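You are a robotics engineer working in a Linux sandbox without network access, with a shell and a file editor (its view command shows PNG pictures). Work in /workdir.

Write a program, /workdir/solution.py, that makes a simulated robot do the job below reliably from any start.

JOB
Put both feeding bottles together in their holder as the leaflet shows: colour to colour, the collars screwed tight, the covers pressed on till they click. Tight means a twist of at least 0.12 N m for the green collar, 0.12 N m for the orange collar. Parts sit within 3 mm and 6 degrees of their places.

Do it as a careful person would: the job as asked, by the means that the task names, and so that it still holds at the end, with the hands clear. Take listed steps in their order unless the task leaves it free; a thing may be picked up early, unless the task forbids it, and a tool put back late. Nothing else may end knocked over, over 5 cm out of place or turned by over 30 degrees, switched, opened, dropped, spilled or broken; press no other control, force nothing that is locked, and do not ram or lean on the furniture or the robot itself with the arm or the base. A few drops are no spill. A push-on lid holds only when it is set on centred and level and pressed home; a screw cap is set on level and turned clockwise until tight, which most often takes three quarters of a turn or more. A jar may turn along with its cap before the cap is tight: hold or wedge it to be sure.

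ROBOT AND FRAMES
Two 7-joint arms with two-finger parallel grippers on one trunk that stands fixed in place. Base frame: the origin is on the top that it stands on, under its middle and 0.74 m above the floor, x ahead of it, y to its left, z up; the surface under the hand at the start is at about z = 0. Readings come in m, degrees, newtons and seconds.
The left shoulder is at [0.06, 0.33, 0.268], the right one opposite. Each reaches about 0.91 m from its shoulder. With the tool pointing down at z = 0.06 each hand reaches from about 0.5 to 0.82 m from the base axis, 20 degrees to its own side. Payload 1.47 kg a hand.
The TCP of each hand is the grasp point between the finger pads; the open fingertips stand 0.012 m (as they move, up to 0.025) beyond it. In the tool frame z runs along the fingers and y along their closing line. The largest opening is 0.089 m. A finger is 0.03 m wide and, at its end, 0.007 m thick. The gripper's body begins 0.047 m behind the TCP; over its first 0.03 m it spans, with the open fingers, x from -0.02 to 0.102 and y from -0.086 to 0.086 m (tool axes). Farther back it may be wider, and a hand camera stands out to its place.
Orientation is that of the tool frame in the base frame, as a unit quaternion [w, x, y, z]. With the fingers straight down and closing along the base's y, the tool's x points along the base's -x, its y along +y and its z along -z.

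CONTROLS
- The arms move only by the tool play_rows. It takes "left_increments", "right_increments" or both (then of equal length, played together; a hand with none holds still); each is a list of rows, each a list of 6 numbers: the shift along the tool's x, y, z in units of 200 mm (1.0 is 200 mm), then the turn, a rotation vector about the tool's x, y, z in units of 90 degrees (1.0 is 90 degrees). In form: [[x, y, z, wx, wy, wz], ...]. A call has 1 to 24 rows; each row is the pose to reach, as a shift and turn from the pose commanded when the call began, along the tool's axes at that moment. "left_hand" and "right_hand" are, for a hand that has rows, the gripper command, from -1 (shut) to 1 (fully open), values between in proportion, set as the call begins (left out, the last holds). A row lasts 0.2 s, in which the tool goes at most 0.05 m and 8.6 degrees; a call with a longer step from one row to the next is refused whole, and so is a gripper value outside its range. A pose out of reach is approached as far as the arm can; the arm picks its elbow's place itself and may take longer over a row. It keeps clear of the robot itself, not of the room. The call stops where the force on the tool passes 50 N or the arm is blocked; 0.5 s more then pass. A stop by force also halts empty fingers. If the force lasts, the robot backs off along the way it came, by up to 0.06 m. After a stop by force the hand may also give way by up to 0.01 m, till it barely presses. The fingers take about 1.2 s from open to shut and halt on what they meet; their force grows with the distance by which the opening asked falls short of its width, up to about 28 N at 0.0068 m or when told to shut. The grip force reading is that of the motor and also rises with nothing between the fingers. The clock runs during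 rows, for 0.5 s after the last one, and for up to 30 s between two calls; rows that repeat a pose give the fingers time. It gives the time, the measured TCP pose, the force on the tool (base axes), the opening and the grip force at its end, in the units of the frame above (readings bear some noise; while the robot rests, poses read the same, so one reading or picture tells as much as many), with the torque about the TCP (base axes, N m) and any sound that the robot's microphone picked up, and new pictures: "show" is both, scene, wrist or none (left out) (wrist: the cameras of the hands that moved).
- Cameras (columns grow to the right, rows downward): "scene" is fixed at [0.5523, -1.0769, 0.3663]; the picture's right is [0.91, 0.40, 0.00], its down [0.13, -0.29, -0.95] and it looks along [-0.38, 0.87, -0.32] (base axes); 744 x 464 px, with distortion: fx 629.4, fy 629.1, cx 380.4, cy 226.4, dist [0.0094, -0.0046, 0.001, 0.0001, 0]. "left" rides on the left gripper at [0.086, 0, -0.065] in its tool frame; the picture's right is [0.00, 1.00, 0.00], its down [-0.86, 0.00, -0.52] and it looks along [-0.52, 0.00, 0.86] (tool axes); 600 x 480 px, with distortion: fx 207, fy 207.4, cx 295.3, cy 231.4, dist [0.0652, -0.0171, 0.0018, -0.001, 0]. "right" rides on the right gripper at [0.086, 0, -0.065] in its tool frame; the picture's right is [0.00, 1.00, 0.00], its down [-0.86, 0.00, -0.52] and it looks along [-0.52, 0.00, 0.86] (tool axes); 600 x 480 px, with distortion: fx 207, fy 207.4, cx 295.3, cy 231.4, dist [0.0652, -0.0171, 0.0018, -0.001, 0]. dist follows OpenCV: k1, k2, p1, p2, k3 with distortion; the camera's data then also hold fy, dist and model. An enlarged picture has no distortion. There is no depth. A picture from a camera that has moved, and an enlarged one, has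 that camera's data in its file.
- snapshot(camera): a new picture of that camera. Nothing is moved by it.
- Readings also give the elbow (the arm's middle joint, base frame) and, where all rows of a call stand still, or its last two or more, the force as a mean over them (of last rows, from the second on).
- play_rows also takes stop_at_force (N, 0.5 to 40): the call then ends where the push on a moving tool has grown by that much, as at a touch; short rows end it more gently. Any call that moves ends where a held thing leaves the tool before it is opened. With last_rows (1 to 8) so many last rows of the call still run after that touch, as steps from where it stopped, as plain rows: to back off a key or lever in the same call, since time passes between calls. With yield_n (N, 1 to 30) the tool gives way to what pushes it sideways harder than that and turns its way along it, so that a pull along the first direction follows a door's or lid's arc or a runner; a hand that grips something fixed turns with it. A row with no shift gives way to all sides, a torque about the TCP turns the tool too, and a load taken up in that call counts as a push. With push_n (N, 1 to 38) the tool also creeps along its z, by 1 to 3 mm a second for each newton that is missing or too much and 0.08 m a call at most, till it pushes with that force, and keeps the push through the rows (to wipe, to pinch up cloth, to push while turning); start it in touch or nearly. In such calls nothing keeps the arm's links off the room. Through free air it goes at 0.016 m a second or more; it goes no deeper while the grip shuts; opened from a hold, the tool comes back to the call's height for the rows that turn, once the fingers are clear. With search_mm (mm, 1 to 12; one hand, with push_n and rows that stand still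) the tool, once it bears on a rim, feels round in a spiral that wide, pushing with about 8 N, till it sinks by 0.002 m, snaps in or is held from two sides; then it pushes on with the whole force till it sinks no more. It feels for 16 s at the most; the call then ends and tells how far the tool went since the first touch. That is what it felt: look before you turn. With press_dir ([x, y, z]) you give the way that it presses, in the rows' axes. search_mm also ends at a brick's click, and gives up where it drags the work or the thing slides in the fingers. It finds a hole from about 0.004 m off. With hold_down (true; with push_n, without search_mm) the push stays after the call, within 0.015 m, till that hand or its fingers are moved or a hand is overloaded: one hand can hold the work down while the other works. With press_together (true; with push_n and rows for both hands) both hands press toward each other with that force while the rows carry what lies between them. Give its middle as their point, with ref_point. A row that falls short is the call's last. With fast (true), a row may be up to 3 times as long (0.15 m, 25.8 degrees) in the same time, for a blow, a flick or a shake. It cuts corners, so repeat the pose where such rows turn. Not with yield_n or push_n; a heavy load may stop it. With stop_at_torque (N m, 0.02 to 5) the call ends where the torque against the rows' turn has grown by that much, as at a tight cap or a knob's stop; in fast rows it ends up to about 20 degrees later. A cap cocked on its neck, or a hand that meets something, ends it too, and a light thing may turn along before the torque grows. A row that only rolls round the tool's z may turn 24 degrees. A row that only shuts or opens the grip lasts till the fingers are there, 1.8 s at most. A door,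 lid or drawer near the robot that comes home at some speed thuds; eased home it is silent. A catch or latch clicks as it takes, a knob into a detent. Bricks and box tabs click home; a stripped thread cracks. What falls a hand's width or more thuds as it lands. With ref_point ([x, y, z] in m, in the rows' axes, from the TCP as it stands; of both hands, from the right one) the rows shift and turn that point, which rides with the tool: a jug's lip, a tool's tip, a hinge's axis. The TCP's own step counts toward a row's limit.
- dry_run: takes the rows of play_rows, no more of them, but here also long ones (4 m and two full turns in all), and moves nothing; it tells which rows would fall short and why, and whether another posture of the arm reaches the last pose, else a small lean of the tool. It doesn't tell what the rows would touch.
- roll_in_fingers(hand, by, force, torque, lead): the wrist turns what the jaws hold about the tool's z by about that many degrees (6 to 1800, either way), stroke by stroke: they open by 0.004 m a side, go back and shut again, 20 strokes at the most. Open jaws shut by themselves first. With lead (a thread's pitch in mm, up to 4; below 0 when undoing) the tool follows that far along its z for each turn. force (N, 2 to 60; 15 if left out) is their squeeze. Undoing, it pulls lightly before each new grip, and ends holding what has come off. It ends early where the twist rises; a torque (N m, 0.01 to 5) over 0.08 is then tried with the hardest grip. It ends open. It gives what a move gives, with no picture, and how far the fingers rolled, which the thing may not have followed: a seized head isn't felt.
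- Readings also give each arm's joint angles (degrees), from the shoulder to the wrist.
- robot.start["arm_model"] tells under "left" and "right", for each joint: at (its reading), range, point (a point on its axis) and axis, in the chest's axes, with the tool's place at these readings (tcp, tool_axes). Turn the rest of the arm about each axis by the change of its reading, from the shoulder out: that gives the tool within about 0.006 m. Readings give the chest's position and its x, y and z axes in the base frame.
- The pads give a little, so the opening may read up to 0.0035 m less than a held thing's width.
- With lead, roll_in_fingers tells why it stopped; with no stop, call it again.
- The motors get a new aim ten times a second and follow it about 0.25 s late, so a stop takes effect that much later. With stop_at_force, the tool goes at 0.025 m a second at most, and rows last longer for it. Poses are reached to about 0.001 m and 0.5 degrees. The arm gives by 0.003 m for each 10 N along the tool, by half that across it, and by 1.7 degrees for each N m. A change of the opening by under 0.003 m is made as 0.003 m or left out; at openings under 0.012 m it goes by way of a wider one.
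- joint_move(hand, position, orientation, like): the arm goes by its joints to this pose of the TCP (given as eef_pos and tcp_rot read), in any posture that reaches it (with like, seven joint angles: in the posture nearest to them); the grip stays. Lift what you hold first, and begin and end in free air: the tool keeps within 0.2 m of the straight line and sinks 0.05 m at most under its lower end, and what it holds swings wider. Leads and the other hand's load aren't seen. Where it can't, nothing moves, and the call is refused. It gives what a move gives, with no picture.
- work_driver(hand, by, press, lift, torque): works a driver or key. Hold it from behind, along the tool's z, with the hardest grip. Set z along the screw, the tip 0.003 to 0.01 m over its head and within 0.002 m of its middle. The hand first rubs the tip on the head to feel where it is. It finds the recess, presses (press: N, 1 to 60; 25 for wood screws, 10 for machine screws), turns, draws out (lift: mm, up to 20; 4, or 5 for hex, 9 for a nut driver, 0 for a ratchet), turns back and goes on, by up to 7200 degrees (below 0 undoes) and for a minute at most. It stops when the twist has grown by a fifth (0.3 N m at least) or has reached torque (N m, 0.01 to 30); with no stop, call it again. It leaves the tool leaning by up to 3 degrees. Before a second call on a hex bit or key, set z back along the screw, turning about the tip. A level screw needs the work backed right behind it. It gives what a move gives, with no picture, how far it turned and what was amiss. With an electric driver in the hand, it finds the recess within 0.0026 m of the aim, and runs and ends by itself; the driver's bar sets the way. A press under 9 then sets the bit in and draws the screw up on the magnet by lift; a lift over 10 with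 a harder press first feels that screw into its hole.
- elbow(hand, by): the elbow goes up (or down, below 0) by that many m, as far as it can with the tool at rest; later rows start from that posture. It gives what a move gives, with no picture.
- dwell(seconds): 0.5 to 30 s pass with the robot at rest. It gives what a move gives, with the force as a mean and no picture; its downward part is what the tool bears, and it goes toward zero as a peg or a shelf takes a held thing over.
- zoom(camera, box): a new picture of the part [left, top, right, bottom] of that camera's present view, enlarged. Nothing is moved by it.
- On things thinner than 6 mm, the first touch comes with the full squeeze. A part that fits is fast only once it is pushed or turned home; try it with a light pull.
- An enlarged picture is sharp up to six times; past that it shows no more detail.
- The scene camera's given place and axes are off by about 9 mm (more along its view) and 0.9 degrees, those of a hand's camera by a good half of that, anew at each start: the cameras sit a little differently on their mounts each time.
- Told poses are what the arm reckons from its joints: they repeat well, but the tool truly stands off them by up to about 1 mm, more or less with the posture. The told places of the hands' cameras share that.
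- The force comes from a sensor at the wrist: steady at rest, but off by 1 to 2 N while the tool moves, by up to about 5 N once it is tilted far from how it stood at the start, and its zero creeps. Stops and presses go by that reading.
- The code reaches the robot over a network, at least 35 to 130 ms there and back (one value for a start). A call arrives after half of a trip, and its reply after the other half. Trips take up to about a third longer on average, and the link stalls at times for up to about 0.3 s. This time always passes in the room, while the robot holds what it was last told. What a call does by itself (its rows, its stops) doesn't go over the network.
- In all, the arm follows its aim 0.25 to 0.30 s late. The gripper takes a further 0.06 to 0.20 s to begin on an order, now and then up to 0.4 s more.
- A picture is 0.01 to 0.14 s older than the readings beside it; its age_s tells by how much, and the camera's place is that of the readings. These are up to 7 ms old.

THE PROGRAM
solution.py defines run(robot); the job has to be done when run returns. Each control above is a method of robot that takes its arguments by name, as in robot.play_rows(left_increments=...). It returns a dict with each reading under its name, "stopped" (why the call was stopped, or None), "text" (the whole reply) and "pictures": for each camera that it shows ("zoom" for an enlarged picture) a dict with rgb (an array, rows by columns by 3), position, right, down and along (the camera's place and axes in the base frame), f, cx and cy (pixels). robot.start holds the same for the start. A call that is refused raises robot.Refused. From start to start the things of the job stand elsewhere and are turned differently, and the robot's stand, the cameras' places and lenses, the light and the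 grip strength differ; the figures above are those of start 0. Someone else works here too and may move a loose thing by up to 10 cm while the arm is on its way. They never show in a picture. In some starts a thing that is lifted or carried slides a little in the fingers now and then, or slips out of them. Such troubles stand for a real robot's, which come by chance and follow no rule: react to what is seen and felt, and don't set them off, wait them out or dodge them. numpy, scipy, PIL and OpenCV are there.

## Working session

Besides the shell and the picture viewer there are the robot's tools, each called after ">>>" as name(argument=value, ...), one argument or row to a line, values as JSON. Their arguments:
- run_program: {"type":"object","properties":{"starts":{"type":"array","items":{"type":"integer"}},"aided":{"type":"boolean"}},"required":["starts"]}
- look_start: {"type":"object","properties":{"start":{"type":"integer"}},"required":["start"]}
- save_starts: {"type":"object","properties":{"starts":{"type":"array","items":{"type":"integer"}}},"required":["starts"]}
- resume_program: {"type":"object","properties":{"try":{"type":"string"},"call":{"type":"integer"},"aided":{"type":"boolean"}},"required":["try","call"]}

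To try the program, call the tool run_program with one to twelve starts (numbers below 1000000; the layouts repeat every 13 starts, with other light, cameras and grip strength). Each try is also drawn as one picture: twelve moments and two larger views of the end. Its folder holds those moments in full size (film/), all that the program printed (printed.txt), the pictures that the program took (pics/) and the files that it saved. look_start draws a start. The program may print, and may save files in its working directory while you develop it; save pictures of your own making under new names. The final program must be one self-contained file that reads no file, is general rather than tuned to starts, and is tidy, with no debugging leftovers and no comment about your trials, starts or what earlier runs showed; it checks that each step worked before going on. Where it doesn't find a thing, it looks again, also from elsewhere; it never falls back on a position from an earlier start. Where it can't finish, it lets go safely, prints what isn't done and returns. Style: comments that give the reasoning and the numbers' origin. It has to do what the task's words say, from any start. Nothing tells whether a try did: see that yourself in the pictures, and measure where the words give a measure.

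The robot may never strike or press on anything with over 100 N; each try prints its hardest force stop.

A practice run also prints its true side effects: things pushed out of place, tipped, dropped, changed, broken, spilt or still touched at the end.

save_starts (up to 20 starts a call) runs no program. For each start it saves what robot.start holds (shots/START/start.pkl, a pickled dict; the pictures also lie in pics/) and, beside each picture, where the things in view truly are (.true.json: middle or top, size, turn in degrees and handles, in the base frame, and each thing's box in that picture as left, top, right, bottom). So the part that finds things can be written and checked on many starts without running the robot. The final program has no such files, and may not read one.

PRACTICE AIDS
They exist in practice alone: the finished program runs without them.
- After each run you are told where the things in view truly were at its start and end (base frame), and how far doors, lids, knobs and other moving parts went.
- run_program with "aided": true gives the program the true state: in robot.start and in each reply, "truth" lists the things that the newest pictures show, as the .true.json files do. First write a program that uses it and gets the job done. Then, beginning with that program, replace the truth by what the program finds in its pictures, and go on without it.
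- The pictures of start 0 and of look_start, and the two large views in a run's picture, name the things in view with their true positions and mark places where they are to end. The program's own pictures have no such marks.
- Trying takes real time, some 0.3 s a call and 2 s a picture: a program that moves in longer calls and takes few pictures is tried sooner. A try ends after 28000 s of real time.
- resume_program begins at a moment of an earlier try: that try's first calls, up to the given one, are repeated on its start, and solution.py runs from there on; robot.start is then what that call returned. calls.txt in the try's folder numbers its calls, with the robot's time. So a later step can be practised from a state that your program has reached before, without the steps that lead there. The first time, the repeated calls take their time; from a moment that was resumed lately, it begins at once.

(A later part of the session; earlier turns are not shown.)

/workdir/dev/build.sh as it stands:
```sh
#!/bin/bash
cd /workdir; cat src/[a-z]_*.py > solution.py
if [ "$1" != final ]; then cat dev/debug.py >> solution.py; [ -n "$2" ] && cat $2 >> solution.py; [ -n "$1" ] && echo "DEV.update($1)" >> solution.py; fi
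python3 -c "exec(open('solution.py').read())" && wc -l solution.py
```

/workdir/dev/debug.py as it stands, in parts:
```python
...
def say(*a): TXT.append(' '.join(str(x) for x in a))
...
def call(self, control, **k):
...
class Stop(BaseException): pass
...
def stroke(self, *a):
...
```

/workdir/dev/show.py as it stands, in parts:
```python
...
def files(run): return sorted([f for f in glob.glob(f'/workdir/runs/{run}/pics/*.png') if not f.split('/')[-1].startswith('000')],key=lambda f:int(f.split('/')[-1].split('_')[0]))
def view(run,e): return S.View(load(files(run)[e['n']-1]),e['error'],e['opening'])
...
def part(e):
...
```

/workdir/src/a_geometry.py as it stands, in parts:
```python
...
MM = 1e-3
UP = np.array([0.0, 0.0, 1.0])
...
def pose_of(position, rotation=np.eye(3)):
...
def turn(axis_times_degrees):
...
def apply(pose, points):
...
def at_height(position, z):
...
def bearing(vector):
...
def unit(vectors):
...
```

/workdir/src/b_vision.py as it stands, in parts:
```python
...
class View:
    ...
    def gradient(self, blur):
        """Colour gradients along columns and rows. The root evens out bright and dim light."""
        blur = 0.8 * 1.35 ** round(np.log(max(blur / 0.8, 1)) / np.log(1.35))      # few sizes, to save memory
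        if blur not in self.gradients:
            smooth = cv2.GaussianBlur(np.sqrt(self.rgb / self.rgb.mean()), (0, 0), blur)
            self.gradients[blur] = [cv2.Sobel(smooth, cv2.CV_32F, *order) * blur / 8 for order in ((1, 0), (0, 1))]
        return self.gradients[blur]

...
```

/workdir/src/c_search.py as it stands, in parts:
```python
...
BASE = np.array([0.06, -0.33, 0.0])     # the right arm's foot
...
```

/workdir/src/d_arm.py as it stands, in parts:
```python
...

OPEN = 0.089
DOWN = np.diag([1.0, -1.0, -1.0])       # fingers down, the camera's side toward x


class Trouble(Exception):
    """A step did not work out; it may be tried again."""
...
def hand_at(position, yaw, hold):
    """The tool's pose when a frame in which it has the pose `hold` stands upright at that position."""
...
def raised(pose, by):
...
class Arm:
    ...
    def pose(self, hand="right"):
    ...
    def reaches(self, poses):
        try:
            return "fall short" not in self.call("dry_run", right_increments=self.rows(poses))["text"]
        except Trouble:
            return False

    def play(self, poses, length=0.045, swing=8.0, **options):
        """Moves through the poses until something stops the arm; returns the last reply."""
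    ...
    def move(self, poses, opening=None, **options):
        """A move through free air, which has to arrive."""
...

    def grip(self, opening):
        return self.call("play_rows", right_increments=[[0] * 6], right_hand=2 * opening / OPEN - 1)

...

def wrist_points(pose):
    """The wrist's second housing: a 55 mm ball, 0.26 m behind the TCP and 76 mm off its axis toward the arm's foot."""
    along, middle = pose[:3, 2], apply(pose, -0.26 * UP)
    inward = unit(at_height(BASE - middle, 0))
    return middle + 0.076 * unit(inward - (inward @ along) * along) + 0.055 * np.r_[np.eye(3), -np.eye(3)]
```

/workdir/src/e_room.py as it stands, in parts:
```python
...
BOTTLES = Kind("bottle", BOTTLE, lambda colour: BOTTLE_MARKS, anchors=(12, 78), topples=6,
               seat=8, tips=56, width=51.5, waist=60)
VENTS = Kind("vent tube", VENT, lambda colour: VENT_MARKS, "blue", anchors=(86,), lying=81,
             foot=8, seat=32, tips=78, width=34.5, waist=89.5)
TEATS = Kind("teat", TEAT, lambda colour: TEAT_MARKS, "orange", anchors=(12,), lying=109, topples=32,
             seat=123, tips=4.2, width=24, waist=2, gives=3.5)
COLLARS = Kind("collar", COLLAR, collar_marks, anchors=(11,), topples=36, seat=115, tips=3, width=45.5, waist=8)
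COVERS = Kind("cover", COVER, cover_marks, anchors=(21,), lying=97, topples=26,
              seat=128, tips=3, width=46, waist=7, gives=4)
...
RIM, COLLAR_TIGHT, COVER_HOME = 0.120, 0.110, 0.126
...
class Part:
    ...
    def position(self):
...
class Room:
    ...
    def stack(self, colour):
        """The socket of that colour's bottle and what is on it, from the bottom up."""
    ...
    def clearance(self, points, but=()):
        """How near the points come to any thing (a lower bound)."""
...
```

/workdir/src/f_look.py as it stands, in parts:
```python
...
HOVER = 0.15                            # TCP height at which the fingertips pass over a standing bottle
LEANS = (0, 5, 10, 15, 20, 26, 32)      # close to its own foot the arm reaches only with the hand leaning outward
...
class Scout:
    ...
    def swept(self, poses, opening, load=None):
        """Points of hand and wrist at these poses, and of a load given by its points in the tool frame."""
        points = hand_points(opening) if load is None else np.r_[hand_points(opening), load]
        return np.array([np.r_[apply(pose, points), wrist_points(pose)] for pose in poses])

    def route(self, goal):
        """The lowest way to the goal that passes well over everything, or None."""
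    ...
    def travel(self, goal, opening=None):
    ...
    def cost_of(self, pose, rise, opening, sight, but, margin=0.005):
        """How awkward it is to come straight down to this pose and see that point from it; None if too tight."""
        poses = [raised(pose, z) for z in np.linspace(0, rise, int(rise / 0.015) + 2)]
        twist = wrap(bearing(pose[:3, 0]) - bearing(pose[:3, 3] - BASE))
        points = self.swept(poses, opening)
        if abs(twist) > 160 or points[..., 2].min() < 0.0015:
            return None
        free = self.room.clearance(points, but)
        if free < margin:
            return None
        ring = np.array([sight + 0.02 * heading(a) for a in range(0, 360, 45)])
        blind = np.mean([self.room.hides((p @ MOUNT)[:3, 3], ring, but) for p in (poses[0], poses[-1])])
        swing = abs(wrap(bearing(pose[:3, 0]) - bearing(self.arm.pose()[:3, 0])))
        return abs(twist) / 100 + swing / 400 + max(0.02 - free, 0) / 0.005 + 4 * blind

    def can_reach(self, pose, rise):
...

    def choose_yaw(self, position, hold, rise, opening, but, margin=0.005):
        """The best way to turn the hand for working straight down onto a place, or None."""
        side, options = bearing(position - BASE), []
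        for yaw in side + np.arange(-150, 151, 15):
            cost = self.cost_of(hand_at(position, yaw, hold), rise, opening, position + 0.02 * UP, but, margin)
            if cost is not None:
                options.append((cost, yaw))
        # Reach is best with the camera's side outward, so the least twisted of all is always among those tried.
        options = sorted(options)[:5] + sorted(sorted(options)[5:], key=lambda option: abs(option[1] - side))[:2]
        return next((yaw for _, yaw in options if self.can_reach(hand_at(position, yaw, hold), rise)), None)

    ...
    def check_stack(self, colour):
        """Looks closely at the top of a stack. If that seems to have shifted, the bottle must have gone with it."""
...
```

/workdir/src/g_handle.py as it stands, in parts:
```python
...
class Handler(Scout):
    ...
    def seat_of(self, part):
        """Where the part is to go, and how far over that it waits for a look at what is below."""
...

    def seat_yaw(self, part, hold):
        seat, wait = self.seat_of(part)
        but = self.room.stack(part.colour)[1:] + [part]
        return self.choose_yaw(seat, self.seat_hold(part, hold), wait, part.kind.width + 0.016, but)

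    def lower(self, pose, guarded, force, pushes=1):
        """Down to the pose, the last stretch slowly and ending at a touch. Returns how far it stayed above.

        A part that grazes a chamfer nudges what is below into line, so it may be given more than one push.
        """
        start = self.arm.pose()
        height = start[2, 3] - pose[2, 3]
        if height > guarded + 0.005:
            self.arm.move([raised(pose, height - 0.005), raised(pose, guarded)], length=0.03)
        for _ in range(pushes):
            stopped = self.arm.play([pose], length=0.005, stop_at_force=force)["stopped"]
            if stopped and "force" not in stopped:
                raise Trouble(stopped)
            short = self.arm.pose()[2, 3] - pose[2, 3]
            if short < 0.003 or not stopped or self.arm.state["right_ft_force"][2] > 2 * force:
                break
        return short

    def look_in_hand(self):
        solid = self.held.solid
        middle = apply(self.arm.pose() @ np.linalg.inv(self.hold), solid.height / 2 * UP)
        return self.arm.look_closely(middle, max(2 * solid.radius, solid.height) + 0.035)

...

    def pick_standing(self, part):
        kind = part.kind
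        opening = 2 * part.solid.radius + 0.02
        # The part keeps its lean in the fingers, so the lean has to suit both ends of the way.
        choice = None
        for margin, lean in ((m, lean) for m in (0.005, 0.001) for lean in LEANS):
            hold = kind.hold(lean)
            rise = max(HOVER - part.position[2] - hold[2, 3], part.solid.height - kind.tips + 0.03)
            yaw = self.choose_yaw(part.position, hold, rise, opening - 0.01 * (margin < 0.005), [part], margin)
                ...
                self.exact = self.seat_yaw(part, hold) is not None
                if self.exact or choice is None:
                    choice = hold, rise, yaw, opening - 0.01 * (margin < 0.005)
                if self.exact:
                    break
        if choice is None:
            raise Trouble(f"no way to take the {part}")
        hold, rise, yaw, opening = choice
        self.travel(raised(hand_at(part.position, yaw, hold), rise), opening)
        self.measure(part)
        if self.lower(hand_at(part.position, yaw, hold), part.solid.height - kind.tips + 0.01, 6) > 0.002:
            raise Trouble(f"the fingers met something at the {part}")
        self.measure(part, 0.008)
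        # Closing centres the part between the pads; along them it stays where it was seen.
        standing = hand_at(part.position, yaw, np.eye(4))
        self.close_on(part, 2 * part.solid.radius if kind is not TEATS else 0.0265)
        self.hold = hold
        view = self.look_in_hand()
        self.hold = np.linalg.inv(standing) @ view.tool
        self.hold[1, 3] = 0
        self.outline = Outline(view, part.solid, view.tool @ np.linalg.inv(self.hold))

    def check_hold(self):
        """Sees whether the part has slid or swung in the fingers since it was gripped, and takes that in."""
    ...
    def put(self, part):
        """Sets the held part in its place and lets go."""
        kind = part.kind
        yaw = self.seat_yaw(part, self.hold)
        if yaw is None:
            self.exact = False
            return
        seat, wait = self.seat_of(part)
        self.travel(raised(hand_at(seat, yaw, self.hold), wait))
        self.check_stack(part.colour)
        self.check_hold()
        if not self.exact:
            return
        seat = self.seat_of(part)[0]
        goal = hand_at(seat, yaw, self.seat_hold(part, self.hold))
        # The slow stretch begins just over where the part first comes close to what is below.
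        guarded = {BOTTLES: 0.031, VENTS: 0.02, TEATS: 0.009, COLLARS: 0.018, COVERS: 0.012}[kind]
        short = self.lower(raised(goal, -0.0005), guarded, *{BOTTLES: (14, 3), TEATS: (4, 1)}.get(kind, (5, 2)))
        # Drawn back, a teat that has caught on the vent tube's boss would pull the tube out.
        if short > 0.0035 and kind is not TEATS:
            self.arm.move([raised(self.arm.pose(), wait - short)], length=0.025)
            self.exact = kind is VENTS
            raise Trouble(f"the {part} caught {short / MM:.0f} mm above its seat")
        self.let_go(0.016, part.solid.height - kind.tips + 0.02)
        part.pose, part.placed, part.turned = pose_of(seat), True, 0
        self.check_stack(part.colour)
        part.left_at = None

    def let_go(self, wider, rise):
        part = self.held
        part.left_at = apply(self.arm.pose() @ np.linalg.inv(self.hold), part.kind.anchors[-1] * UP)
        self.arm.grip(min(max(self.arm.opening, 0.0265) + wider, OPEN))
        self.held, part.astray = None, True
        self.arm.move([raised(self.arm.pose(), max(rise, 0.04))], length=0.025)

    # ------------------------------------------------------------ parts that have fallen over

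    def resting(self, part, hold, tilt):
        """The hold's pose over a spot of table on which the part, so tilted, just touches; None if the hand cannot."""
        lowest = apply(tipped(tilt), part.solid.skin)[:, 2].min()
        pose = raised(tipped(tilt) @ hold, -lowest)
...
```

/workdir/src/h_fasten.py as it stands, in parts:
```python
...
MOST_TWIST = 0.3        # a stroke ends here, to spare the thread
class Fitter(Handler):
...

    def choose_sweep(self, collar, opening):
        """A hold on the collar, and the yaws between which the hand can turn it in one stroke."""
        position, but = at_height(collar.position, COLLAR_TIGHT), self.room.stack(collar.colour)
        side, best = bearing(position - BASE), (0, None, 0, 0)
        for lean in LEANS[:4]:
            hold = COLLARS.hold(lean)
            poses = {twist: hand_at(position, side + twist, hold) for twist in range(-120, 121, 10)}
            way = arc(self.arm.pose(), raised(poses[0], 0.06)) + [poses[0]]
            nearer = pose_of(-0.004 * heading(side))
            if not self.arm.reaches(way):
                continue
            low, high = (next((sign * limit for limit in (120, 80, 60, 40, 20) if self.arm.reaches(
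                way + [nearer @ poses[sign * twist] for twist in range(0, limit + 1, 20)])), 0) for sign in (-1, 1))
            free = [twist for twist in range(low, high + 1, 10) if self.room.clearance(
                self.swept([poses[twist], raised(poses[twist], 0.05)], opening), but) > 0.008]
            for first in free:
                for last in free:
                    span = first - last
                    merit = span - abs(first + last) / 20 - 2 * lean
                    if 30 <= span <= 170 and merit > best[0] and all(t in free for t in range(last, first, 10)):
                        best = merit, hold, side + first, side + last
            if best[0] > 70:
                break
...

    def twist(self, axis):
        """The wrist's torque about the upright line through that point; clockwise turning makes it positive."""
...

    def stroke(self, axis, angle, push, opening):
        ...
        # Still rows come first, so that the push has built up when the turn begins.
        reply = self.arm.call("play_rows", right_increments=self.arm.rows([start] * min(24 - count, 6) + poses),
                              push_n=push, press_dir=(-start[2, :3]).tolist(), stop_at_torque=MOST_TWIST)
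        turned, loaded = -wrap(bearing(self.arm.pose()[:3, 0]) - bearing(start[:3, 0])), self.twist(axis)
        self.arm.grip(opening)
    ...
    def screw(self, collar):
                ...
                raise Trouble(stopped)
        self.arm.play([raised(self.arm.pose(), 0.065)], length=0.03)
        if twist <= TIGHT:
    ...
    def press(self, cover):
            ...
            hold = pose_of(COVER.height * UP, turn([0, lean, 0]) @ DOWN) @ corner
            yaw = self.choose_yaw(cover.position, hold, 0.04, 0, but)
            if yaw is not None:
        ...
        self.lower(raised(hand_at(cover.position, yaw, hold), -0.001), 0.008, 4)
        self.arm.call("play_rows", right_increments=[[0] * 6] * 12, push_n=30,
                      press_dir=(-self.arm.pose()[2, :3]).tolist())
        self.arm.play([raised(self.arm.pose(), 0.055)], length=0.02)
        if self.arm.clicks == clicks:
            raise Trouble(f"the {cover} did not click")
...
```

```bash
cd /workdir; cat > dev/ed.py <<'EOF'
def sub(path, old, new):
    path = '/workdir/src/' + [f for f in __import__('os').listdir('/workdir/src') if f.startswith(path)][0] if len(path) == 1 else path
    s = open(path).read(); assert s.count(old) == 1, (path, old[:60], s.count(old)); open(path, 'w').write(s.replace(old, new))
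def between(path, start, end, new):
    path = '/workdir/src/' + [f for f in __import__('os').listdir('/workdir/src') if f.startswith(path)][0] if len(path) == 1 else path
    s = open(path).read(); a = s.index(start); b = s.index(end, a) if end else len(s); open(path, 'w').write(s[:a] + new + s[b:])
EOF
python3 - <<'EOF'
import sys; sys.path.insert(0, 'dev')
from ed import *
between('d', 'def wrist_points(pose):', None, '''def wrist_centre(pose):
    """Where the fifth and sixth joints meet: 0.247 m behind the TCP and 76 mm off its axis, toward the arm's foot."""
    along, middle = pose[:3, 2], apply(pose, -0.247 * UP)
    inward = unit(at_height(BASE - middle, 0))
    return middle + 0.076 * unit(inward - (inward @ along) * along)


def is_cramped(pose):
    """With the wrist 0.134 m from the shoulder the elbow is at its end; nearer in, moves are apt to stick."""
    return np.linalg.norm(wrist_centre(pose) - SHOULDER) < 0.143
''')
sub('d', '''OPEN = 0.089
''', '''OPEN = 0.089
SHOULDER = BASE + 0.268 * UP
''')
sub('f', '''        return np.array([np.r_[apply(pose, points), wrist_points(pose)] for pose in poses])
''', '''        wrist = 0.055 * np.r_[np.eye(3), -np.eye(3)]
        return np.array([np.r_[apply(pose, points), wrist_centre(pose) + wrist] for pose in poses])
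''')
sub('f', '''        return abs(twist) / 100 + swing / 400 + max(0.02 - free, 0) / 0.005 + 4 * blind
''', '''        return abs(twist) / 100 + swing / 400 + max(0.02 - free, 0) / 0.005 + 4 * blind + 3 * is_cramped(pose)
''')
sub('f', '''    def choose_yaw(self, position, hold, rise, opening, but, margin=0.005):
''', '''    def choose_yaw(self, position, hold, rise, opening, but, margin=0.005, cramped=False):
''')
sub('f', '''            cost = self.cost_of(hand_at(position, yaw, hold), rise, opening, position + 0.02 * UP, but, margin)
            if cost is not None:
                options.append((cost, yaw))
''', '''            pose = hand_at(position, yaw, hold)
            if cramped or not is_cramped(pose):
                cost = self.cost_of(pose, rise, opening, position + 0.02 * UP, but, margin)
                options += [(cost, yaw)] * (cost is not None)
''')
sub('g', '''    def seat_yaw(self, part, hold):
''', '''    def seat_yaw(self, part, hold, cramped):
''')
sub('g', "wait, part.kind.width + 0.016, but)", "wait, part.kind.width + 0.016, but, 0.004, cramped)")
between('g', '    def pick_standing(self, part):', '        self.travel(raised(hand_at(part.position, yaw, hold), rise), opening)', '''    def plan_pick(self, part):
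        """How to take a standing part, as (hold, rise, yaw, opening, whether that hold also suits its seat)."""
        kind, second_best = part.kind, None
        for cramped, margin, slack in ((False, 0.005, 0.02), (False, 0.001, 0.01), (True, 0.001, 0.01)):
            # The part keeps its lean in the fingers, so the lean has to suit both ends of the way.
            for lean in LEANS:
                hold, opening = kind.hold(lean), 2 * part.solid.radius + slack
                rise = max(HOVER - part.position[2] - hold[2, 3], part.solid.height - kind.tips + 0.03)
                yaw = self.choose_yaw(part.position, hold, rise, opening, [part], margin, cramped)
                if yaw is not None:
                    if self.seat_yaw(part, hold, cramped) is not None:
                        return hold, rise, yaw, opening, True
                    second_best = second_best or (hold, rise, yaw, opening, False)
        if second_best is None:
            raise Trouble(f"no way to take the {part}")
        return second_best

    def pick_standing(self, part):
        kind = part.kind
        hold, rise, yaw, opening, self.exact = self.plan_pick(part)
''')
sub('g', '''        self.hold = np.linalg.inv(standing) @ view.tool
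        self.hold[1, 3] = 0
''', '''        seen = np.linalg.inv(standing) @ view.tool
        self.hold = pose_of(seen[:3, 3] * [1, 0, 1], turn([0, np.degrees(np.arcsin(-seen[2, 0])), 0]) @ DOWN)
''')
sub('g', "        # Closing centres the part between the pads; along them it stays where it was seen.", "        # Closing centres and squares the part between the pads; along them it stays where it was seen.")
sub('g', '''        yaw = self.seat_yaw(part, self.hold)
        if yaw is None:
''', '''        yaw = self.seat_yaw(part, self.hold, False)
        yaw = self.seat_yaw(part, self.hold, True) if yaw is None else yaw
        if yaw is None:
''')
EOF
cat > dev/x1.py <<'EOF'
def exp(self, part):
    if not self.held: return
    arm = self.arm
    yaw = self.seat_yaw(part, self.hold, False); seat, wait = self.seat_of(part)
    self.travel(raised(hand_at(seat, yaw, self.hold), wait))
    self.check_stack(part.colour); self.check_hold()
    seat = self.seat_of(part)[0]; goal = hand_at(seat, yaw, self.hold)
    for mode, off in (('y', (0, 0)), ('y', (2, 0)), ('y', (-2, 0)), ('y', (0, 2)), ('y', (0, -2)), ('s', (2.5, 0)), ('s', (-2.5, 0)), ('s', (0, 2.5)), ('s', (0, -2.5))):
        g = pose_of(np.r_[off, 0] * MM) @ goal
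        say('EXP', mode, off, 'goal', g[:3, 3] * 1e3)
        arm.play([raised(g, 0.034)], length=0.02)
        if mode == 'y':
            arm.play([raised(g, 0.002)], length=0.004, yield_n=1.5, stop_at_force=15)
        else:
            arm.play([raised(g, 0.002)], length=0.005, stop_at_force=6)
            if arm.pose()[2, 3] > g[2, 3] + 0.01:
                r = arm.call('play_rows', right_increments=[[0] * 6] * 10, push_n=8, search_mm=4, press_dir=(-arm.pose()[2, :3]).tolist()); say(r['text'].split('\n')[0])
        arm.play([raised(arm.pose(), g[2, 3] + 0.036 - arm.pose()[2, 3])], length=0.02)
    raise Stop('exp')
EOF
dev/build.sh "resume=('020_start46', 31), hook=exp" dev/x1.py
```

```text
1746 solution.py
```

>>> resume_program(
  try="020_start46",
  call=31,
)

```text
start 46: the program ran to its end; ended at 122 s after 73 calls; force stops 0; side effects: wj bottle green is still touched; picture: runs/024_start46/film.png
truly, at the start (base frame, m): bottle holder middle [0.217, -0.294, 0.017], turned -34.0 degrees; green feeding bottle middle [0.19, -0.08, 0.056], turned -60.0 degrees; vent tube middle [0.324, -0.225, 0.059], turned -32.0 degrees; teat middle [0.111, -0.152, 0.021], turned -20.0 degrees; orange feeding bottle middle [0.399, -0.371, 0.056], turned -65.0 degrees; vent tube middle [0.384, -0.262, 0.059], turned -32.0 degrees; teat middle [0.37, -0.442, 0.021], turned -56.0 degrees; green collar middle [0.034, -0.118, 0.011], turned 45.0 degrees; green teat cover middle [0.127, -0.009, 0.023], turned 21.0 degrees; orange collar middle [0.337, -0.563, 0.011], turned 63.0 degrees; orange teat cover middle [0.489, -0.555, 0.023], turned 18.0 degrees; feeding bottle leaflet middle [0.537, -0.149, 0.133], turned -56.0 degrees; drying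 stand middle [0.354, -0.243, 0.022], turned -32.0 degrees
truly, at the end (base frame, m): bottle holder middle [0.215, -0.3, 0.017], turned -36.0 degrees; green feeding bottle middle [0.173, -0.265, 0.093], turned -41.0 degrees; vent tube middle [0.324, -0.225, 0.059], turned -32.0 degrees; teat middle [0.111, -0.152, 0.021], turned -20.0 degrees; orange feeding bottle middle [0.399, -0.371, 0.056], turned -65.0 degrees; vent tube middle [0.384, -0.262, 0.059], turned -32.0 degrees; teat middle [0.37, -0.442, 0.021], turned -56.0 degrees; green collar middle [0.034, -0.118, 0.011], turned 45.0 degrees; green teat cover middle [0.127, -0.009, 0.023], turned 21.0 degrees; orange collar middle [0.337, -0.563, 0.011], turned 63.0 degrees; orange teat cover middle [0.489, -0.555, 0.023], turned 18.0 degrees; drying stand middle [0.354, -0.243, 0.022], turned -32.0 degrees; feeding bottle leaflet middle [0.537, -0.149, 0.133], turned -56.0 degrees
EXC Stop('exp')
calls 104 pics 5 cpu 2s 181MB twists [] troubles: []
```

```bash
cd /workdir; cut -c1-260 runs/024_start46/log.txt | head -70
```

```text
pick_standing green bottle #31
    #32 dry: : row 12, 13, 14, 15 (row 12: the arm would meet the robot's body; short by 0.017 m and 134.0 degrees; another posture o
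    #33 dry: : row 11, 12, 13, 14, 15 (row 11: the arm would meet the robot's body; short by 0.017 m and 133.0 degrees; another postu
    #34 dry: : row 12, 13, 14, 15 (row 12: the arm would meet the robot's body; short by 0.018 m and 148.0 degrees; another posture o
    #35 dry: : row 10, 11, 12, 13, 14, 15 (row 10: the arm would meet the robot's body; short by 0.017 m and 128.0 degrees; another p
    #36 dry: : row 10, 11, 12, 13, 14, 15 (row 10: the arm would meet the robot's body; short by 0.015 m and 116.0 degrees; another p
    #37 dry: : row 13, 14, 15 (row 13: the arm would meet the robot's body; short by 0.018 m and 148.0 degrees; another posture of th
    #39 dry: : row 12, 13, 14, 15 (row 12: the arm would meet the robot's body; short by 0.017 m and 135.0 degrees; another posture o
    #40 dry: : row 11, 12, 13, 14, 15 (row 11: the arm would meet the robot's body; short by 0.017 m and 134.0 degrees; another postu
    #41 dry: : row 12, 13, 14, 15 (row 12: the arm would meet the robot's body; short by 0.018 m and 149.0 degrees; another posture o
    #42 dry: : row 10, 11, 12, 13, 14, 15 (row 10: the arm would meet the robot's body; short by 0.017 m and 128.0 degrees; another p
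    #43 dry: : row 10, 11, 12, 13, 14, 15 (row 10: the arm would meet the robot's body; short by 0.015 m and 116.0 degrees; another p
    #44 dry: : row 13, 14, 15 (row 13: the arm would meet the robot's body; short by 0.018 m and 149.0 degrees; another posture of th
    #46 dry: : row 12, 13, 14, 15 (row 12: the arm would meet the robot's body; short by 0.017 m and 135.0 degrees; another posture o
    #47 dry: : row 11, 12, 13, 14, 15 (row 11: the arm would meet the robot's body; short by 0.017 m and 135.0 degrees; another postu
    #48 dry: : row 12, 13, 14, 15 (row 12: the arm would meet the robot's body; short by 0.018 m and 149.0 degrees; another posture o
    #49 dry: : row 10, 11, 12, 13, 14, 15 (row 10: the arm would meet the robot's body; short by 0.017 m and 131.0 degrees; another p
    #50 dry: : row 10, 11, 12, 13, 14, 15 (row 10: the arm would meet the robot's body; short by 0.016 m and 121.0 degrees; another p
    #51 dry: : row 13, 14, 15 (row 13: the arm would meet the robot's body; short by 0.018 m and 151.0 degrees; another posture of th
    #53 dry: : row 12, 13, 14, 15 (row 12: the arm would meet the robot's body; short by 0.017 m and 135.0 degrees; another posture o
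    #54 dry: : row 11, 12, 13, 14, 15 (row 11: the arm would meet the robot's body; short by 0.018 m and 137.0 degrees; another postu
    #55 dry: : row 12, 13, 14, 15 (row 12: the arm would meet the robot's body; short by 0.018 m and 149.0 degrees; another posture o
    #56 dry: : row 10, 11, 12, 13, 14, 15 (row 10: the arm would meet the robot's body; short by 0.018 m and 133.0 degrees; another p
    #57 dry: : row 10, 11, 12, 13, 14, 15 (row 10: the arm would meet the robot's body; short by 0.016 m and 123.0 degrees; another p
    #58 dry: : row 13, 14, 15 (row 13: the arm would meet the robot's body; short by 0.018 m and 151.0 degrees; another posture of th
    #60 dry: : row 13, 14, 15 (row 13: the arm would meet the robot's body; short by 0.021 m and 211.0 degrees; another posture of th
    #61 dry: : row 12 (row 12: the arm would meet the robot's body; short by 0.015 m and 182.0 degrees; another posture of the arm re
    #63 t=45.1 [13, 0.62] p=[188.9 -79.1 168. ] tw=-45 ln=14.9 F=[0.3, -0.1, -0.4] T=0.0 w=72.0 g=0.0  
  measure green bottle pic1 moved=[ 0.6 -0.2] score=0.70 
    #65 t=46.4 [2] p=[191.2 -79.  147.7] tw=-45 ln=15.0 F=[0.8, 0.1, 0.1] T=-0.01 w=72.0 g=0.1  
    #66 t=49.8 [14, 6] p=[191.1 -79.1  81.5] tw=-45 ln=15.2 F=[0.4, 0.0, -0.3] T=-0.01 w=72.0 g=0.0  
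  measure green bottle pic2 moved=[ 0.1 -0.4] score=0.75 
    #68 t=51.9 [1, -1.0] p=[191.  -79.   81.7] tw=-45 ln=15.1 F=[0.4, 0.0, 0.0] T=-0.01 w=50.4 g=27.3  
    #71 t=55.6 [14] p=[ 171.3 -256.3  180.6] tw=1 ln=15.2 F=[0.3, 0.0, -1.0] T=-0.01 w=50.4 g=27.1  
  measure socket of the green bottle pic4 moved=[ 2.9 -5.8] score=0.66 
  hold pic5 slide=0.0 s=0.65 free=[ 0.1  0.1 -0. ] [ 0. -0. -0.] s=0.65 exact=True 
EXP y (0, 0) goal [ 173.2 -261.4   89.6]
    #74 t=57.5 [3] p=[ 173.1 -260.5  123.3] tw=3 ln=15.2 F=[0.3, 0.1, -1.0] T=-0.01 w=50.4 g=27.2  
    #75 t=59.8 [8, 1.5, 15] p=[ 172.8 -262.    91.3] tw=3 ln=15.1 F=[0.4, 0.1, -0.9] T=-0.01 w=50.4 g=27.5  
    #76 t=60.8 [2] p=[ 172.3 -262.5  125.5] tw=3 ln=15.1 F=[0.6, 0.0, -1.0] T=-0.01 w=50.4 g=27.4  
EXP y (2, 0) goal [ 175.2 -261.4   89.6]
    #77 t=61.6 [1] p=[ 175.9 -260.6  124.1] tw=3 ln=14.8 F=[0.2, 0.2, -0.9] T=0.0 w=50.4 g=27.5  
    #78 t=63.3 [9, 1.5, 15] p=[ 175.  -261.   112.3] tw=3 ln=14.8 F=[-0.4, -0.7, 0.9] T=-0.01 w=50.4 g=27.4 ['stopped in row 6 (right hand): the force on the tool changed by as much as was asked; the commanded pose now l'] 
    #79 t=64.1 [1] p=[ 175.2 -260.9  125.3] tw=3 ln=14.9 F=[0.5, 0.1, -0.9] T=-0.02 w=50.4 g=27.6  
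EXP y (-2, 0) goal [ 171.2 -261.4   89.6]
    #80 t=64.9 [1] p=[ 171.1 -261.9  123.6] tw=3 ln=15.4 F=[0.5, 0.1, -0.9] T=-0.02 w=50.4 g=27.2  
    #81 t=67.2 [8, 1.5, 15] p=[ 171.7 -261.3   92. ] tw=2 ln=15.1 F=[0.8, -0.1, -0.6] T=-0.01 w=50.4 g=27.8  
    #82 t=68.2 [2] p=[ 171.5 -260.9  125.8] tw=2 ln=15.0 F=[0.8, -0.3, -0.4] T=-0.03 w=50.4 g=27.6  
EXP y (0, 2) goal [ 173.2 -259.4   89.6]
    #83 t=69.0 [1] p=[ 173.4 -259.3  123.3] tw=2 ln=15.0 F=[0.4, -0.2, -0.8] T=-0.02 w=50.4 g=27.6  
    #84 t=70.7 [8, 1.5, 15] p=[ 173.5 -259.9  111.7] tw=2 ln=15.1 F=[-0.4, -0.7, 1.6] T=0.0 w=50.4 g=27.6 ['stopped in row 6 (right hand): the force on the tool changed by as much as was asked; the commanded pose now l'] 
    #85 t=71.5 [1] p=[ 173.1 -259.9  125.2] tw=2 ln=15.0 F=[0.8, 0.0, -0.9] T=-0.03 w=50.4 g=27.7  
EXP y (0, -2) goal [ 173.2 -263.4   89.6]
    #86 t=72.3 [1] p=[ 173.7 -262.8  123.6] tw=4 ln=14.9 F=[0.2, 0.0, -0.9] T=-0.01 w=50.4 g=27.2  
    #87 t=74.0 [8, 1.5, 15] p=[ 173.3 -262.1  110.2] tw=3 ln=15.2 F=[-0.4, 0.2, 0.8] T=-0.02 w=50.4 g=27.3 ['stopped in row 6 (right hand): the force on the tool changed by as much as was asked; the commanded pose now l'] 
    #88 t=74.8 [1] p=[ 173.2 -262.5  125.3] tw=3 ln=15.2 F=[0.1, 0.0, -1.0] T=-0.01 w=50.4 g=27.0  
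EXP s (2.5, 0) goal [ 175.7 -261.4   89.6]
    #89 t=75.7 [1] p=[ 175.8 -261.3  124. ] tw=3 ln=15.2 F=[0.8, -0.3, -1.0] T=-0.03 w=50.4 g=27.7  
    #90 t=77.1 [7, 6] p=[ 175.4 -261.2  112.7] tw=3 ln=15.3 F=[-0.6, 0.1, 0.7] T=-0.02 w=50.4 g=27.4 ['stopped in row 4 (right hand): the force on the tool changed by as much as was asked; the commanded pose now l'] 
    #91 t=83.8 [10, 8, 4] p=[ 175.6 -261.8   90. ] tw=3 ln=14.8 F=[0.1, -0.2, 0.4] T=-0.01 w=50.4 g=27.2 ['the right tool went since the first touch: [-0.0001, -0.0008, -0.0223]', 'stopped in row 10 (right hand): it sank and bears again, or is held from two si
clock: 83.8
    #92 t=84.8 [2] p=[ 174.9 -262.   125.7] tw=3 ln=14.8 F=[0.6, -0.2, -0.5] T=-0.03 w=50.4 g=27.0  
EXP s (-2.5, 0) goal [ 170.7 -261.4   89.6]
    #93 t=85.7 [1] p=[ 171.1 -261.4  123.5] tw=2 ln=14.7 F=[0.4, 0.0, -0.8] T=-0.01 w=50.4 g=27.3  
    #94 t=87.3 [7, 6] p=[ 172.  -260.7  111.3] tw=2 ln=14.5 F=[1.5, -0.2, 0.6] T=-0.03 w=50.4 g=27.1 ['stopped in row 5 (right hand): the force on the tool changed by as much as was asked; the commanded pose now l'] 
    #95 t=91.7 [10, 8, 4] p=[ 173.6 -261.7   90.5] tw=3 ln=15.0 F=[0.1, 0.0, 0.3] T=-0.01 w=50.4 g=26.8 ['the right tool went since the first touch: [0.001, -0.0009, -0.0205]', 'stopped in row 10 (right hand): it sank and bears again, or is held from two sides
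clock: 91.7
    #96 t=92.7 [2] p=[ 173.1 -262.1  125.4] tw=3 ln=15.1 F=[0.4, 0.1, -0.7] T=-0.01 w=50.4 g=27.1  
EXP s (0, 2.5) goal [ 173.2 -258.9   89.6]
    #97 t=93.5 [1] p=[ 174.  -258.3  123.3] tw=2 ln=15.1 F=[0.5, 0.0, -0.6] T=-0.02 w=50.4 g=27.0  
```

```bash
cd /workdir; python3 - <<'EOF'
import sys; sys.path.insert(0, 'dev')
from ed import *
sub('b', '''        if blur not in self.gradients:
''', '''        if blur not in self.gradients:
            self.gradients = dict(list(self.gradients.items())[-3:])
''')
sub('d', '''    def grip(self, opening):
''', '''    def lift(self, by):
        self.play([raised(self.pose(), by)], length=0.025)

    def push_down(self, force, poses=None, **options):
        """Presses straight down with that force, standing still or moving through the poses."""
        rows = [[0] * 6] * 12 if poses is None else self.rows(poses)
        return self.call("play_rows", right_increments=rows, push_n=force, press_dir=(-self.pose()[2, :3]).tolist(),
                         **options)

    def grip(self, opening):
''')
between('g', '    def lower(self, pose, guarded, force, pushes=1):', '    def look_in_hand(self):', '''    def lower(self, pose, guarded, force):
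        """Down to the pose, the last stretch slowly and ending at a touch. Returns how far it stayed above."""
        height = self.arm.pose()[2, 3] - pose[2, 3]
        if height > guarded + 0.005:
            self.arm.move([raised(pose, height - 0.005), raised(pose, guarded)], length=0.03)
        stopped = self.arm.play([pose], length=0.005, stop_at_force=force)["stopped"]
        if stopped and "force" not in stopped:
            raise Trouble(stopped)
        return self.arm.pose()[2, 3] - pose[2, 3]

''')
between('g', '''        # The slow stretch begins just over where''', '    # ------------------------------------------------------------ parts that have fallen over', '''        try:
            self.insert(kind, goal)
        except Dropped:
            # So near its seat, a part that leaves the fingers has most likely just arrived early.
            if self.arm.pose()[2, 3] > goal[2, 3] + 0.02:
                raise
        self.let_go(0.016, part.solid.height - kind.tips + 0.02)
        part.pose, part.placed, part.turned = pose_of(seat), True, 0
        self.check_stack(part.colour)
        part.left_at = None

    def insert(self, kind, goal):
        """Lowers the held part until it is caught so that it can be let go."""
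        # The slow stretch begins a little over where the part first comes close to what is below.
        guarded = {BOTTLES: 0.036, VENTS: 0.02, TEATS: 0.012, COLLARS: 0.02, COVERS: 0.015}[kind]
        short = self.lower(raised(goal, -0.0005), guarded, 5)
        if short > 0.0035 and kind in (BOTTLES, COLLARS, COVERS):
            # These fit with half a millimetre to spare, so the hand may have to feel its way in.
            self.arm.push_down(8 if kind is BOTTLES else 5, search_mm=4)
            short = self.arm.pose()[2, 3] - goal[2, 3]
        # The short parts cannot fall off from here, and a teat drawn back would pull the vent tube along.
        if short > 0.012 and kind in (BOTTLES, VENTS):
            self.arm.lift(self.seat_of(self.held)[1] - short)
            self.exact = kind is VENTS
            raise Trouble(f"the {self.held} caught {short / MM:.0f} mm above its seat")

    def let_go(self, wider, rise):
        part = self.held
        part.left_at = apply(self.arm.pose() @ np.linalg.inv(self.hold), part.kind.anchors[-1] * UP)
        self.arm.grip(min(max(self.arm.opening, 0.0265) + wider, OPEN))
        self.held, part.astray = None, True
        self.arm.lift(max(rise, 0.04))

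''')
between('h', '    def choose_sweep(self, collar, opening):', '    def twist(self, axis):', '''    def choose_sweep(self, collar, opening):
        """A hold on the collar, and the yaws between which the hand can turn it in one stroke."""
        position, but = at_height(collar.position, COLLAR_TIGHT), self.room.stack(collar.colour)
        side, options = bearing(position - BASE), []
        for lean in LEANS[:5]:
            poses = {twist: hand_at(position, side + twist, COLLARS.hold(lean)) for twist in range(-120, 121, 10)}
            free = [twist for twist, pose in poses.items()
                    if self.room.clearance(self.swept([pose, raised(pose, 0.05)], opening), but) > 0.008]
            for first, span in ((first, span) for first in free for span in (160, 120, 90, 60, 40)):
                twists = range(first, first - span - 1, -10)
                if all(twist in free for twist in twists):
                    cramped = any(is_cramped(poses[twist]) for twist in twists)
                    merit = span - abs(2 * first - span) / 4 - 3 * lean - 150 * cramped
                    options.append((merit, lean, side + first, span, [poses[twist] for twist in twists[::2]]))
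        for _, lean, first, span, poses in sorted(options, key=lambda option: -option[0])[:60]:
            way = self.route(raised(poses[0], 0.06))
            if way is not None and self.arm.reaches(way + poses):
                return COLLARS.hold(lean), first, first - span
        raise Trouble(f"no room to turn the {collar}")

''')
sub('h', '''        reply = self.arm.call("play_rows", right_increments=self.arm.rows([start] * min(24 - count, 6) + poses),
                              push_n=push, press_dir=(-start[2, :3]).tolist(), stop_at_torque=MOST_TWIST)
''', '''        reply = self.arm.push_down(push, [start] * min(24 - count, 6) + poses, stop_at_torque=MOST_TWIST)
''')
sub('h', "self.arm.play([raised(self.arm.pose(), 0.065)], length=0.03)", "self.arm.lift(0.065)")
sub('h', '''        self.arm.call("play_rows", right_increments=[[0] * 6] * 12, push_n=30,
                      press_dir=(-self.arm.pose()[2, :3]).tolist())
        self.arm.play([raised(self.arm.pose(), 0.055)], length=0.02)
''', '''        self.arm.push_down(30)
        self.arm.lift(0.055)
''')
sub('h', '''        for lean in LEANS:
            # A leaning hand''', '''        for cramped, lean in ((cramped, lean) for cramped in (False, True) for lean in LEANS):
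            # A leaning hand''')
sub('h', "yaw = self.choose_yaw(cover.position, hold, 0.04, 0, but)", "yaw = self.choose_yaw(cover.position, hold, 0.04, 0, but, 0.004, cramped)")
sub('d', '''        try:
            return "fall short" not in self.call("dry_run", right_increments=self.rows(poses))["text"]
''', '''        # A dry run takes 24 rows; the first ones, high up in the air, are thinned out if need be.
        while len(poses) > 24:
            poses = poses[1:8:2] + poses[8:]
        try:
            return "fall short" not in self.call("dry_run", right_increments=self.rows(poses))["text"]
''')
EOF
dev/build.sh "troubles=3"; (while true; do sleep 60; ps aux --sort=-%mem | head -7 | awk '{printf "%s/%s ", $3, $6}'; echo; done > out/mem.txt 2>&1 &)
```

```text
1736 solution.py
```

>>> run_program(
  starts=[40,41,42,44,45,46],
  aided=true,
)

```text
start 40: the program ran to its end; ended at 453 s after 493 calls; force stops 0; side effects: none; picture: runs/025_start40/film.png
truly, at the start (base frame, m): bottle holder middle [0.248, -0.311, 0.017], turned -31.0 degrees; green feeding bottle middle [0.279, -0.12, 0.056], turned -61.0 degrees; vent tube middle [0.372, -0.203, 0.059], turned -57.0 degrees; teat middle [0.111, -0.173, 0.021], turned -55.0 degrees; orange feeding bottle middle [0.437, -0.434, 0.056], turned -44.0 degrees; vent tube middle [0.411, -0.261, 0.059], turned -57.0 degrees; teat middle [0.247, -0.487, 0.021], turned -78.0 degrees; green collar middle [0.017, -0.119, 0.011], turned 68.0 degrees; green teat cover middle [0.173, -0.112, 0.023], turned 51.0 degrees; orange collar middle [0.355, -0.527, 0.011], turned 43.0 degrees; orange teat cover middle [0.534, -0.492, 0.023], turned 82.0 degrees; feeding bottle leaflet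 middle [0.458, -0.049, 0.133], turned -47.0 degrees; drying stand middle [0.391, -0.232, 0.022], turned -57.0 degrees
truly, at the end (base frame, m): bottle holder middle [0.248, -0.31, 0.017], turned -31.0 degrees; green feeding bottle middle [0.201, -0.281, 0.064], turned -100.0 degrees; vent tube middle [0.201, -0.281, 0.083], turned -40.0 degrees; orange feeding bottle middle [0.296, -0.339, 0.064], turned -54.0 degrees; vent tube middle [0.296, -0.339, 0.083], turned -92.0 degrees; teat middle [0.296, -0.339, 0.144], turned -66.0 degrees; green collar middle [0.201, -0.281, 0.121], turned 167.0 degrees; green teat cover middle [0.201, -0.281, 0.149], turned 14.0 degrees; orange collar middle [0.296, -0.339, 0.121], turned -128.0 degrees; orange teat cover middle [0.296, -0.339, 0.149], turned 101.0 degrees; drying stand middle [0.391, -0.232, 0.022], turned -57.0 degrees
calls 493 pics 97 cpu 34s 437MB twists [0.3, 0.3] troubles: ['green cover is not where it was', 'green cover does not sit right', 'no way to take orange cover']

start 41: the program ran to its end; ended at 464 s after 353 calls; force stops 0; side effects: none; picture: runs/025_start41/film.png
truly, at the start (base frame, m): bottle holder middle [0.258, -0.348, 0.017], turned -66.0 degrees; green feeding bottle middle [0.164, -0.096, 0.056], turned -63.0 degrees; vent tube middle [0.35, -0.165, 0.059], turned -71.0 degrees; teat middle [0.058, -0.212, 0.021], turned -17.0 degrees; orange feeding bottle middle [0.451, -0.284, 0.056], turned -60.0 degrees; vent tube middle [0.372, -0.231, 0.059], turned -71.0 degrees; teat middle [0.388, -0.451, 0.021], turned -78.0 degrees; green teat cover middle [0.209, 0.01, 0.023], turned 16.0 degrees; orange collar middle [0.4, -0.542, 0.011], turned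 17.0 degrees; orange teat cover middle [0.522, -0.476, 0.023], turned 74.0 degrees; feeding bottle leaflet middle [0.461, -0.027, 0.133], turned -46.0 degrees; drying stand middle [0.361, -0.198, 0.022], turned -71.0 degrees
truly, at the end (base frame, m): bottle holder middle [0.259, -0.348, 0.017], turned -66.0 degrees; green feeding bottle middle [0.238, -0.297, 0.064], turned -176.0 degrees; vent tube middle [0.238, -0.297, 0.083], turned -117.0 degrees; orange feeding bottle middle [0.282, -0.398, 0.064], turned -103.0 degrees; vent tube middle [0.282, -0.398, 0.083], turned -125.0 degrees; teat middle [0.282, -0.398, 0.144], turned -96.0 degrees; green collar middle [0.238, -0.297, 0.121], turned 27.0 degrees; green teat cover middle [0.238, -0.297, 0.149], turned -56.0 degrees; orange collar middle [0.282, -0.398, 0.121], turned -168.0 degrees; orange teat cover middle [0.282, -0.398, 0.149], turned 77.0 degrees
calls 353 pics 95 cpu 31s 438MB twists [0.13, 0.3, 0.15, 0.3] troubles: ['part slipped out fingers', 'part slipped out fingers']

start 42: the program ran to its end; ended at 382 s after 328 calls; force stops 0; side effects: none; picture: runs/025_start42/film.png
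truly, at the start (base frame, m): bottle holder middle [0.221, -0.289, 0.017], turned -42.0 degrees; green feeding bottle middle [0.283, -0.13, 0.056], turned -53.0 degrees; vent tube middle [0.338, -0.194, 0.059], turned -56.0 degrees; teat middle [0.141, -0.13, 0.021], turned -14.0 degrees; orange feeding bottle middle [0.463, -0.355, 0.056], turned -83.0 degrees; vent tube middle [0.377, -0.252, 0.059], turned -56.0 degrees; teat middle [0.292, -0.52, 0.021], turned -25.0 degrees; green teat cover middle [0.163, -0.049, 0.023], turned 46.0 degrees; orange collar middle [0.387, -0.59, 0.011], turned 32.0 degrees; orange teat cover middle [0.477, -0.511, 0.023], turned 69.0 degrees; feeding bottle leaflet middle [0.54, -0.14, 0.133], turned -51.0 degrees; drying stand middle [0.358, -0.223, 0.022], turned -56.0 degrees
truly, at the end (base frame, m): bottle holder middle [0.224, -0.29, 0.017], turned -42.0 degrees; green feeding bottle middle [0.184, -0.252, 0.064], turned -42.0 degrees; vent tube middle [0.184, -0.252, 0.083], turned -17.0 degrees; teat middle [0.184, -0.252, 0.144], turned -61.0 degrees; orange feeding bottle middle [0.265, -0.326, 0.064], turned -97.0 degrees; vent tube middle [0.266, -0.326, 0.083], turned -90.0 degrees; teat middle [0.266, -0.326, 0.144], turned -4.0 degrees; green collar middle [0.184, -0.252, 0.121], turned 121.0 degrees; green teat cover middle [0.184, -0.252, 0.149], turned 8.0 degrees; orange collar middle [0.265, -0.326, 0.121], turned -127.0 degrees; orange teat cover middle [0.265, -0.326, 0.149], turned 96.0 degrees; drying stand middle [0.357, -0.223, 0.022], turned -56.0 degrees
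calls 328 pics 79 cpu 24s 437MB twists [0.3, 0.3] troubles: []

start 44: the program ran to its end; ended at 396 s after 289 calls; force stops 0; side effects: none; picture: runs/025_start44/film.png
truly, at the start (base frame, m): bottle holder middle [0.248, -0.306, 0.017], turned -65.0 degrees; green feeding bottle middle [0.251, -0.084, 0.056], turned -33.0 degrees; vent tube middle [0.33, -0.141, 0.059], turned -50.0 degrees; teat middle [0.083, -0.212, 0.021], turned -45.0 degrees; orange feeding bottle middle [0.447, -0.278, 0.056], turned -53.0 degrees; vent tube middle [0.375, -0.195, 0.059], turned -50.0 degrees; teat middle [0.34, -0.504, 0.021], turned -45.0 degrees; green teat cover middle [0.141, -0.051, 0.023], turned 18.0 degrees; orange collar middle [0.447, -0.424, 0.011], turned 44.0 degrees; orange teat cover middle [0.519, -0.502, 0.023], turned 57.0 degrees; feeding bottle leaflet middle [0.429, -0.022, 0.133], turned -45.0 degrees; drying stand middle [0.353, -0.168, 0.022], turned -50.0 degrees
truly, at the end (base frame, m): bottle holder middle [0.25, -0.31, 0.017], turned -67.0 degrees; green feeding bottle middle [0.229, -0.259, 0.064], turned -53.0 degrees; vent tube middle [0.229, -0.259, 0.083], turned -41.0 degrees; orange feeding bottle middle [0.273, -0.361, 0.064], turned -89.0 degrees; vent tube middle [0.273, -0.361, 0.083], turned -108.0 degrees; green collar middle [0.229, -0.259, 0.121], turned 44.0 degrees; green teat cover middle [0.229, -0.259, 0.149], turned -33.0 degrees; orange collar middle [0.273, -0.361, 0.121], turned -153.0 degrees; orange teat cover middle [0.273, -0.361, 0.149], turned 65.0 degrees; feeding bottle leaflet middle [0.429, -0.022, 0.133], turned -45.0 degrees
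calls 289 pics 80 cpu 24s 438MB twists [0.3, 0.3] troubles: []

start 45: the program ran to its end; ended at 432 s after 375 calls; force stops 0; side effects: none; picture: runs/025_start45/film.png
truly, at the start (base frame, m): bottle holder middle [0.15, -0.243, 0.017], turned -52.0 degrees; green feeding bottle middle [0.135, -0.046, 0.056], turned -56.0 degrees; vent tube middle [0.189, -0.123, 0.059], turned -50.0 degrees; teat middle [0.006, -0.138, 0.021], turned -61.0 degrees; orange feeding bottle middle [0.359, -0.226, 0.056], turned -78.0 degrees; vent tube middle [0.234, -0.177, 0.059], turned -50.0 degrees; teat middle [0.184, -0.427, 0.021], turned -70.0 degrees; green collar middle [-0.033, -0.205, 0.011], turned 26.0 degrees; green teat cover middle [0.109, 0.041, 0.023], turned 21.0 degrees; orange collar middle [0.373, -0.471, 0.011], turned 81.0 degrees; orange teat cover middle [0.413, -0.387, 0.023], turned 41.0 degrees; feeding bottle leaflet middle [0.384, 0.027, 0.133], turned -36.0 degrees; drying stand middle [0.211, -0.15, 0.022], turned -50.0 degrees
truly, at the end (base frame, m): bottle holder middle [0.151, -0.243, 0.017], turned -52.0 degrees; green feeding bottle middle [0.117, -0.2, 0.064], turned -49.0 degrees; vent tube middle [0.117, -0.2, 0.083], turned -118.0 degrees; orange feeding bottle middle [0.186, -0.286, 0.064], turned -95.0 degrees; vent tube middle [0.186, -0.286, 0.083], turned -86.0 degrees; teat middle [0.186, -0.285, 0.144], turned -29.0 degrees; green collar middle [0.117, -0.2, 0.121], turned 146.0 degrees; green teat cover middle [0.117, -0.2, 0.149], turned 4.0 degrees; orange collar middle [0.186, -0.286, 0.121], turned -60.0 degrees; orange teat cover middle [0.186, -0.286, 0.149], turned 66.0 degrees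; feeding bottle leaflet middle [0.384, 0.027, 0.133], turned -36.0 degrees
calls 375 pics 85 cpu 28s 437MB twists [0.3, 0.3] troubles: ['orange collar is not where it was']

start 46: the program ran to its end; ended at 278 s after 254 calls; force stops 0; side effects: wj teat orange is still touched; picture: runs/025_start46/film.png
truly, at the start (base frame, m): bottle holder middle [0.217, -0.294, 0.017], turned -34.0 degrees; green feeding bottle middle [0.19, -0.08, 0.056], turned -60.0 degrees; vent tube middle [0.324, -0.225, 0.059], turned -32.0 degrees; teat middle [0.111, -0.152, 0.021], turned -20.0 degrees; orange feeding bottle middle [0.399, -0.371, 0.056], turned -65.0 degrees; vent tube middle [0.384, -0.262, 0.059], turned -32.0 degrees; teat middle [0.37, -0.442, 0.021], turned -56.0 degrees; green collar middle [0.034, -0.118, 0.011], turned 45.0 degrees; green teat cover middle [0.127, -0.009, 0.023], turned 21.0 degrees; orange collar middle [0.337, -0.563, 0.011], turned 63.0 degrees; orange teat cover middle [0.489, -0.555, 0.023], turned 18.0 degrees; feeding bottle leaflet middle [0.537, -0.149, 0.133], turned -56.0 degrees; drying stand middle [0.354, -0.243, 0.022], turned -32.0 degrees
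truly, at the end (base frame, m): bottle holder middle [0.217, -0.294, 0.017], turned -34.0 degrees; green feeding bottle middle [0.172, -0.264, 0.064], turned -43.0 degrees; vent tube middle [0.173, -0.263, 0.083], turned -3.0 degrees; teat middle [0.173, -0.263, 0.144], turned -103.0 degrees; orange feeding bottle middle [0.262, -0.325, 0.064], turned -53.0 degrees; vent tube middle [0.262, -0.324, 0.083], turned -39.0 degrees; teat middle [0.37, -0.44, 0.021], turned -61.0 degrees; green collar middle [0.034, -0.118, 0.011], turned 45.0 degrees; green teat cover middle [0.127, -0.009, 0.023], turned 21.0 degrees; orange collar middle [0.337, -0.563, 0.011], turned 63.0 degrees; orange teat cover middle [0.489, -0.555, 0.023], turned 18.0 degrees; drying stand middle [0.354, -0.244, 0.022], turned -32.0 degrees; feeding bottle leaflet middle [0.537, -0.149, 0.133], turned -56.0 degrees
EXC Stop('troubles')
calls 254 pics 69 cpu 41s 438MB twists [] troubles: ['part slipped out fingers', 'arm did not arrive (out reach)', 'part slipped out fingers', 'part slipped out fingers', '(most recent call last):\n  File "solution.py", line 1729, in run\n    e']
```

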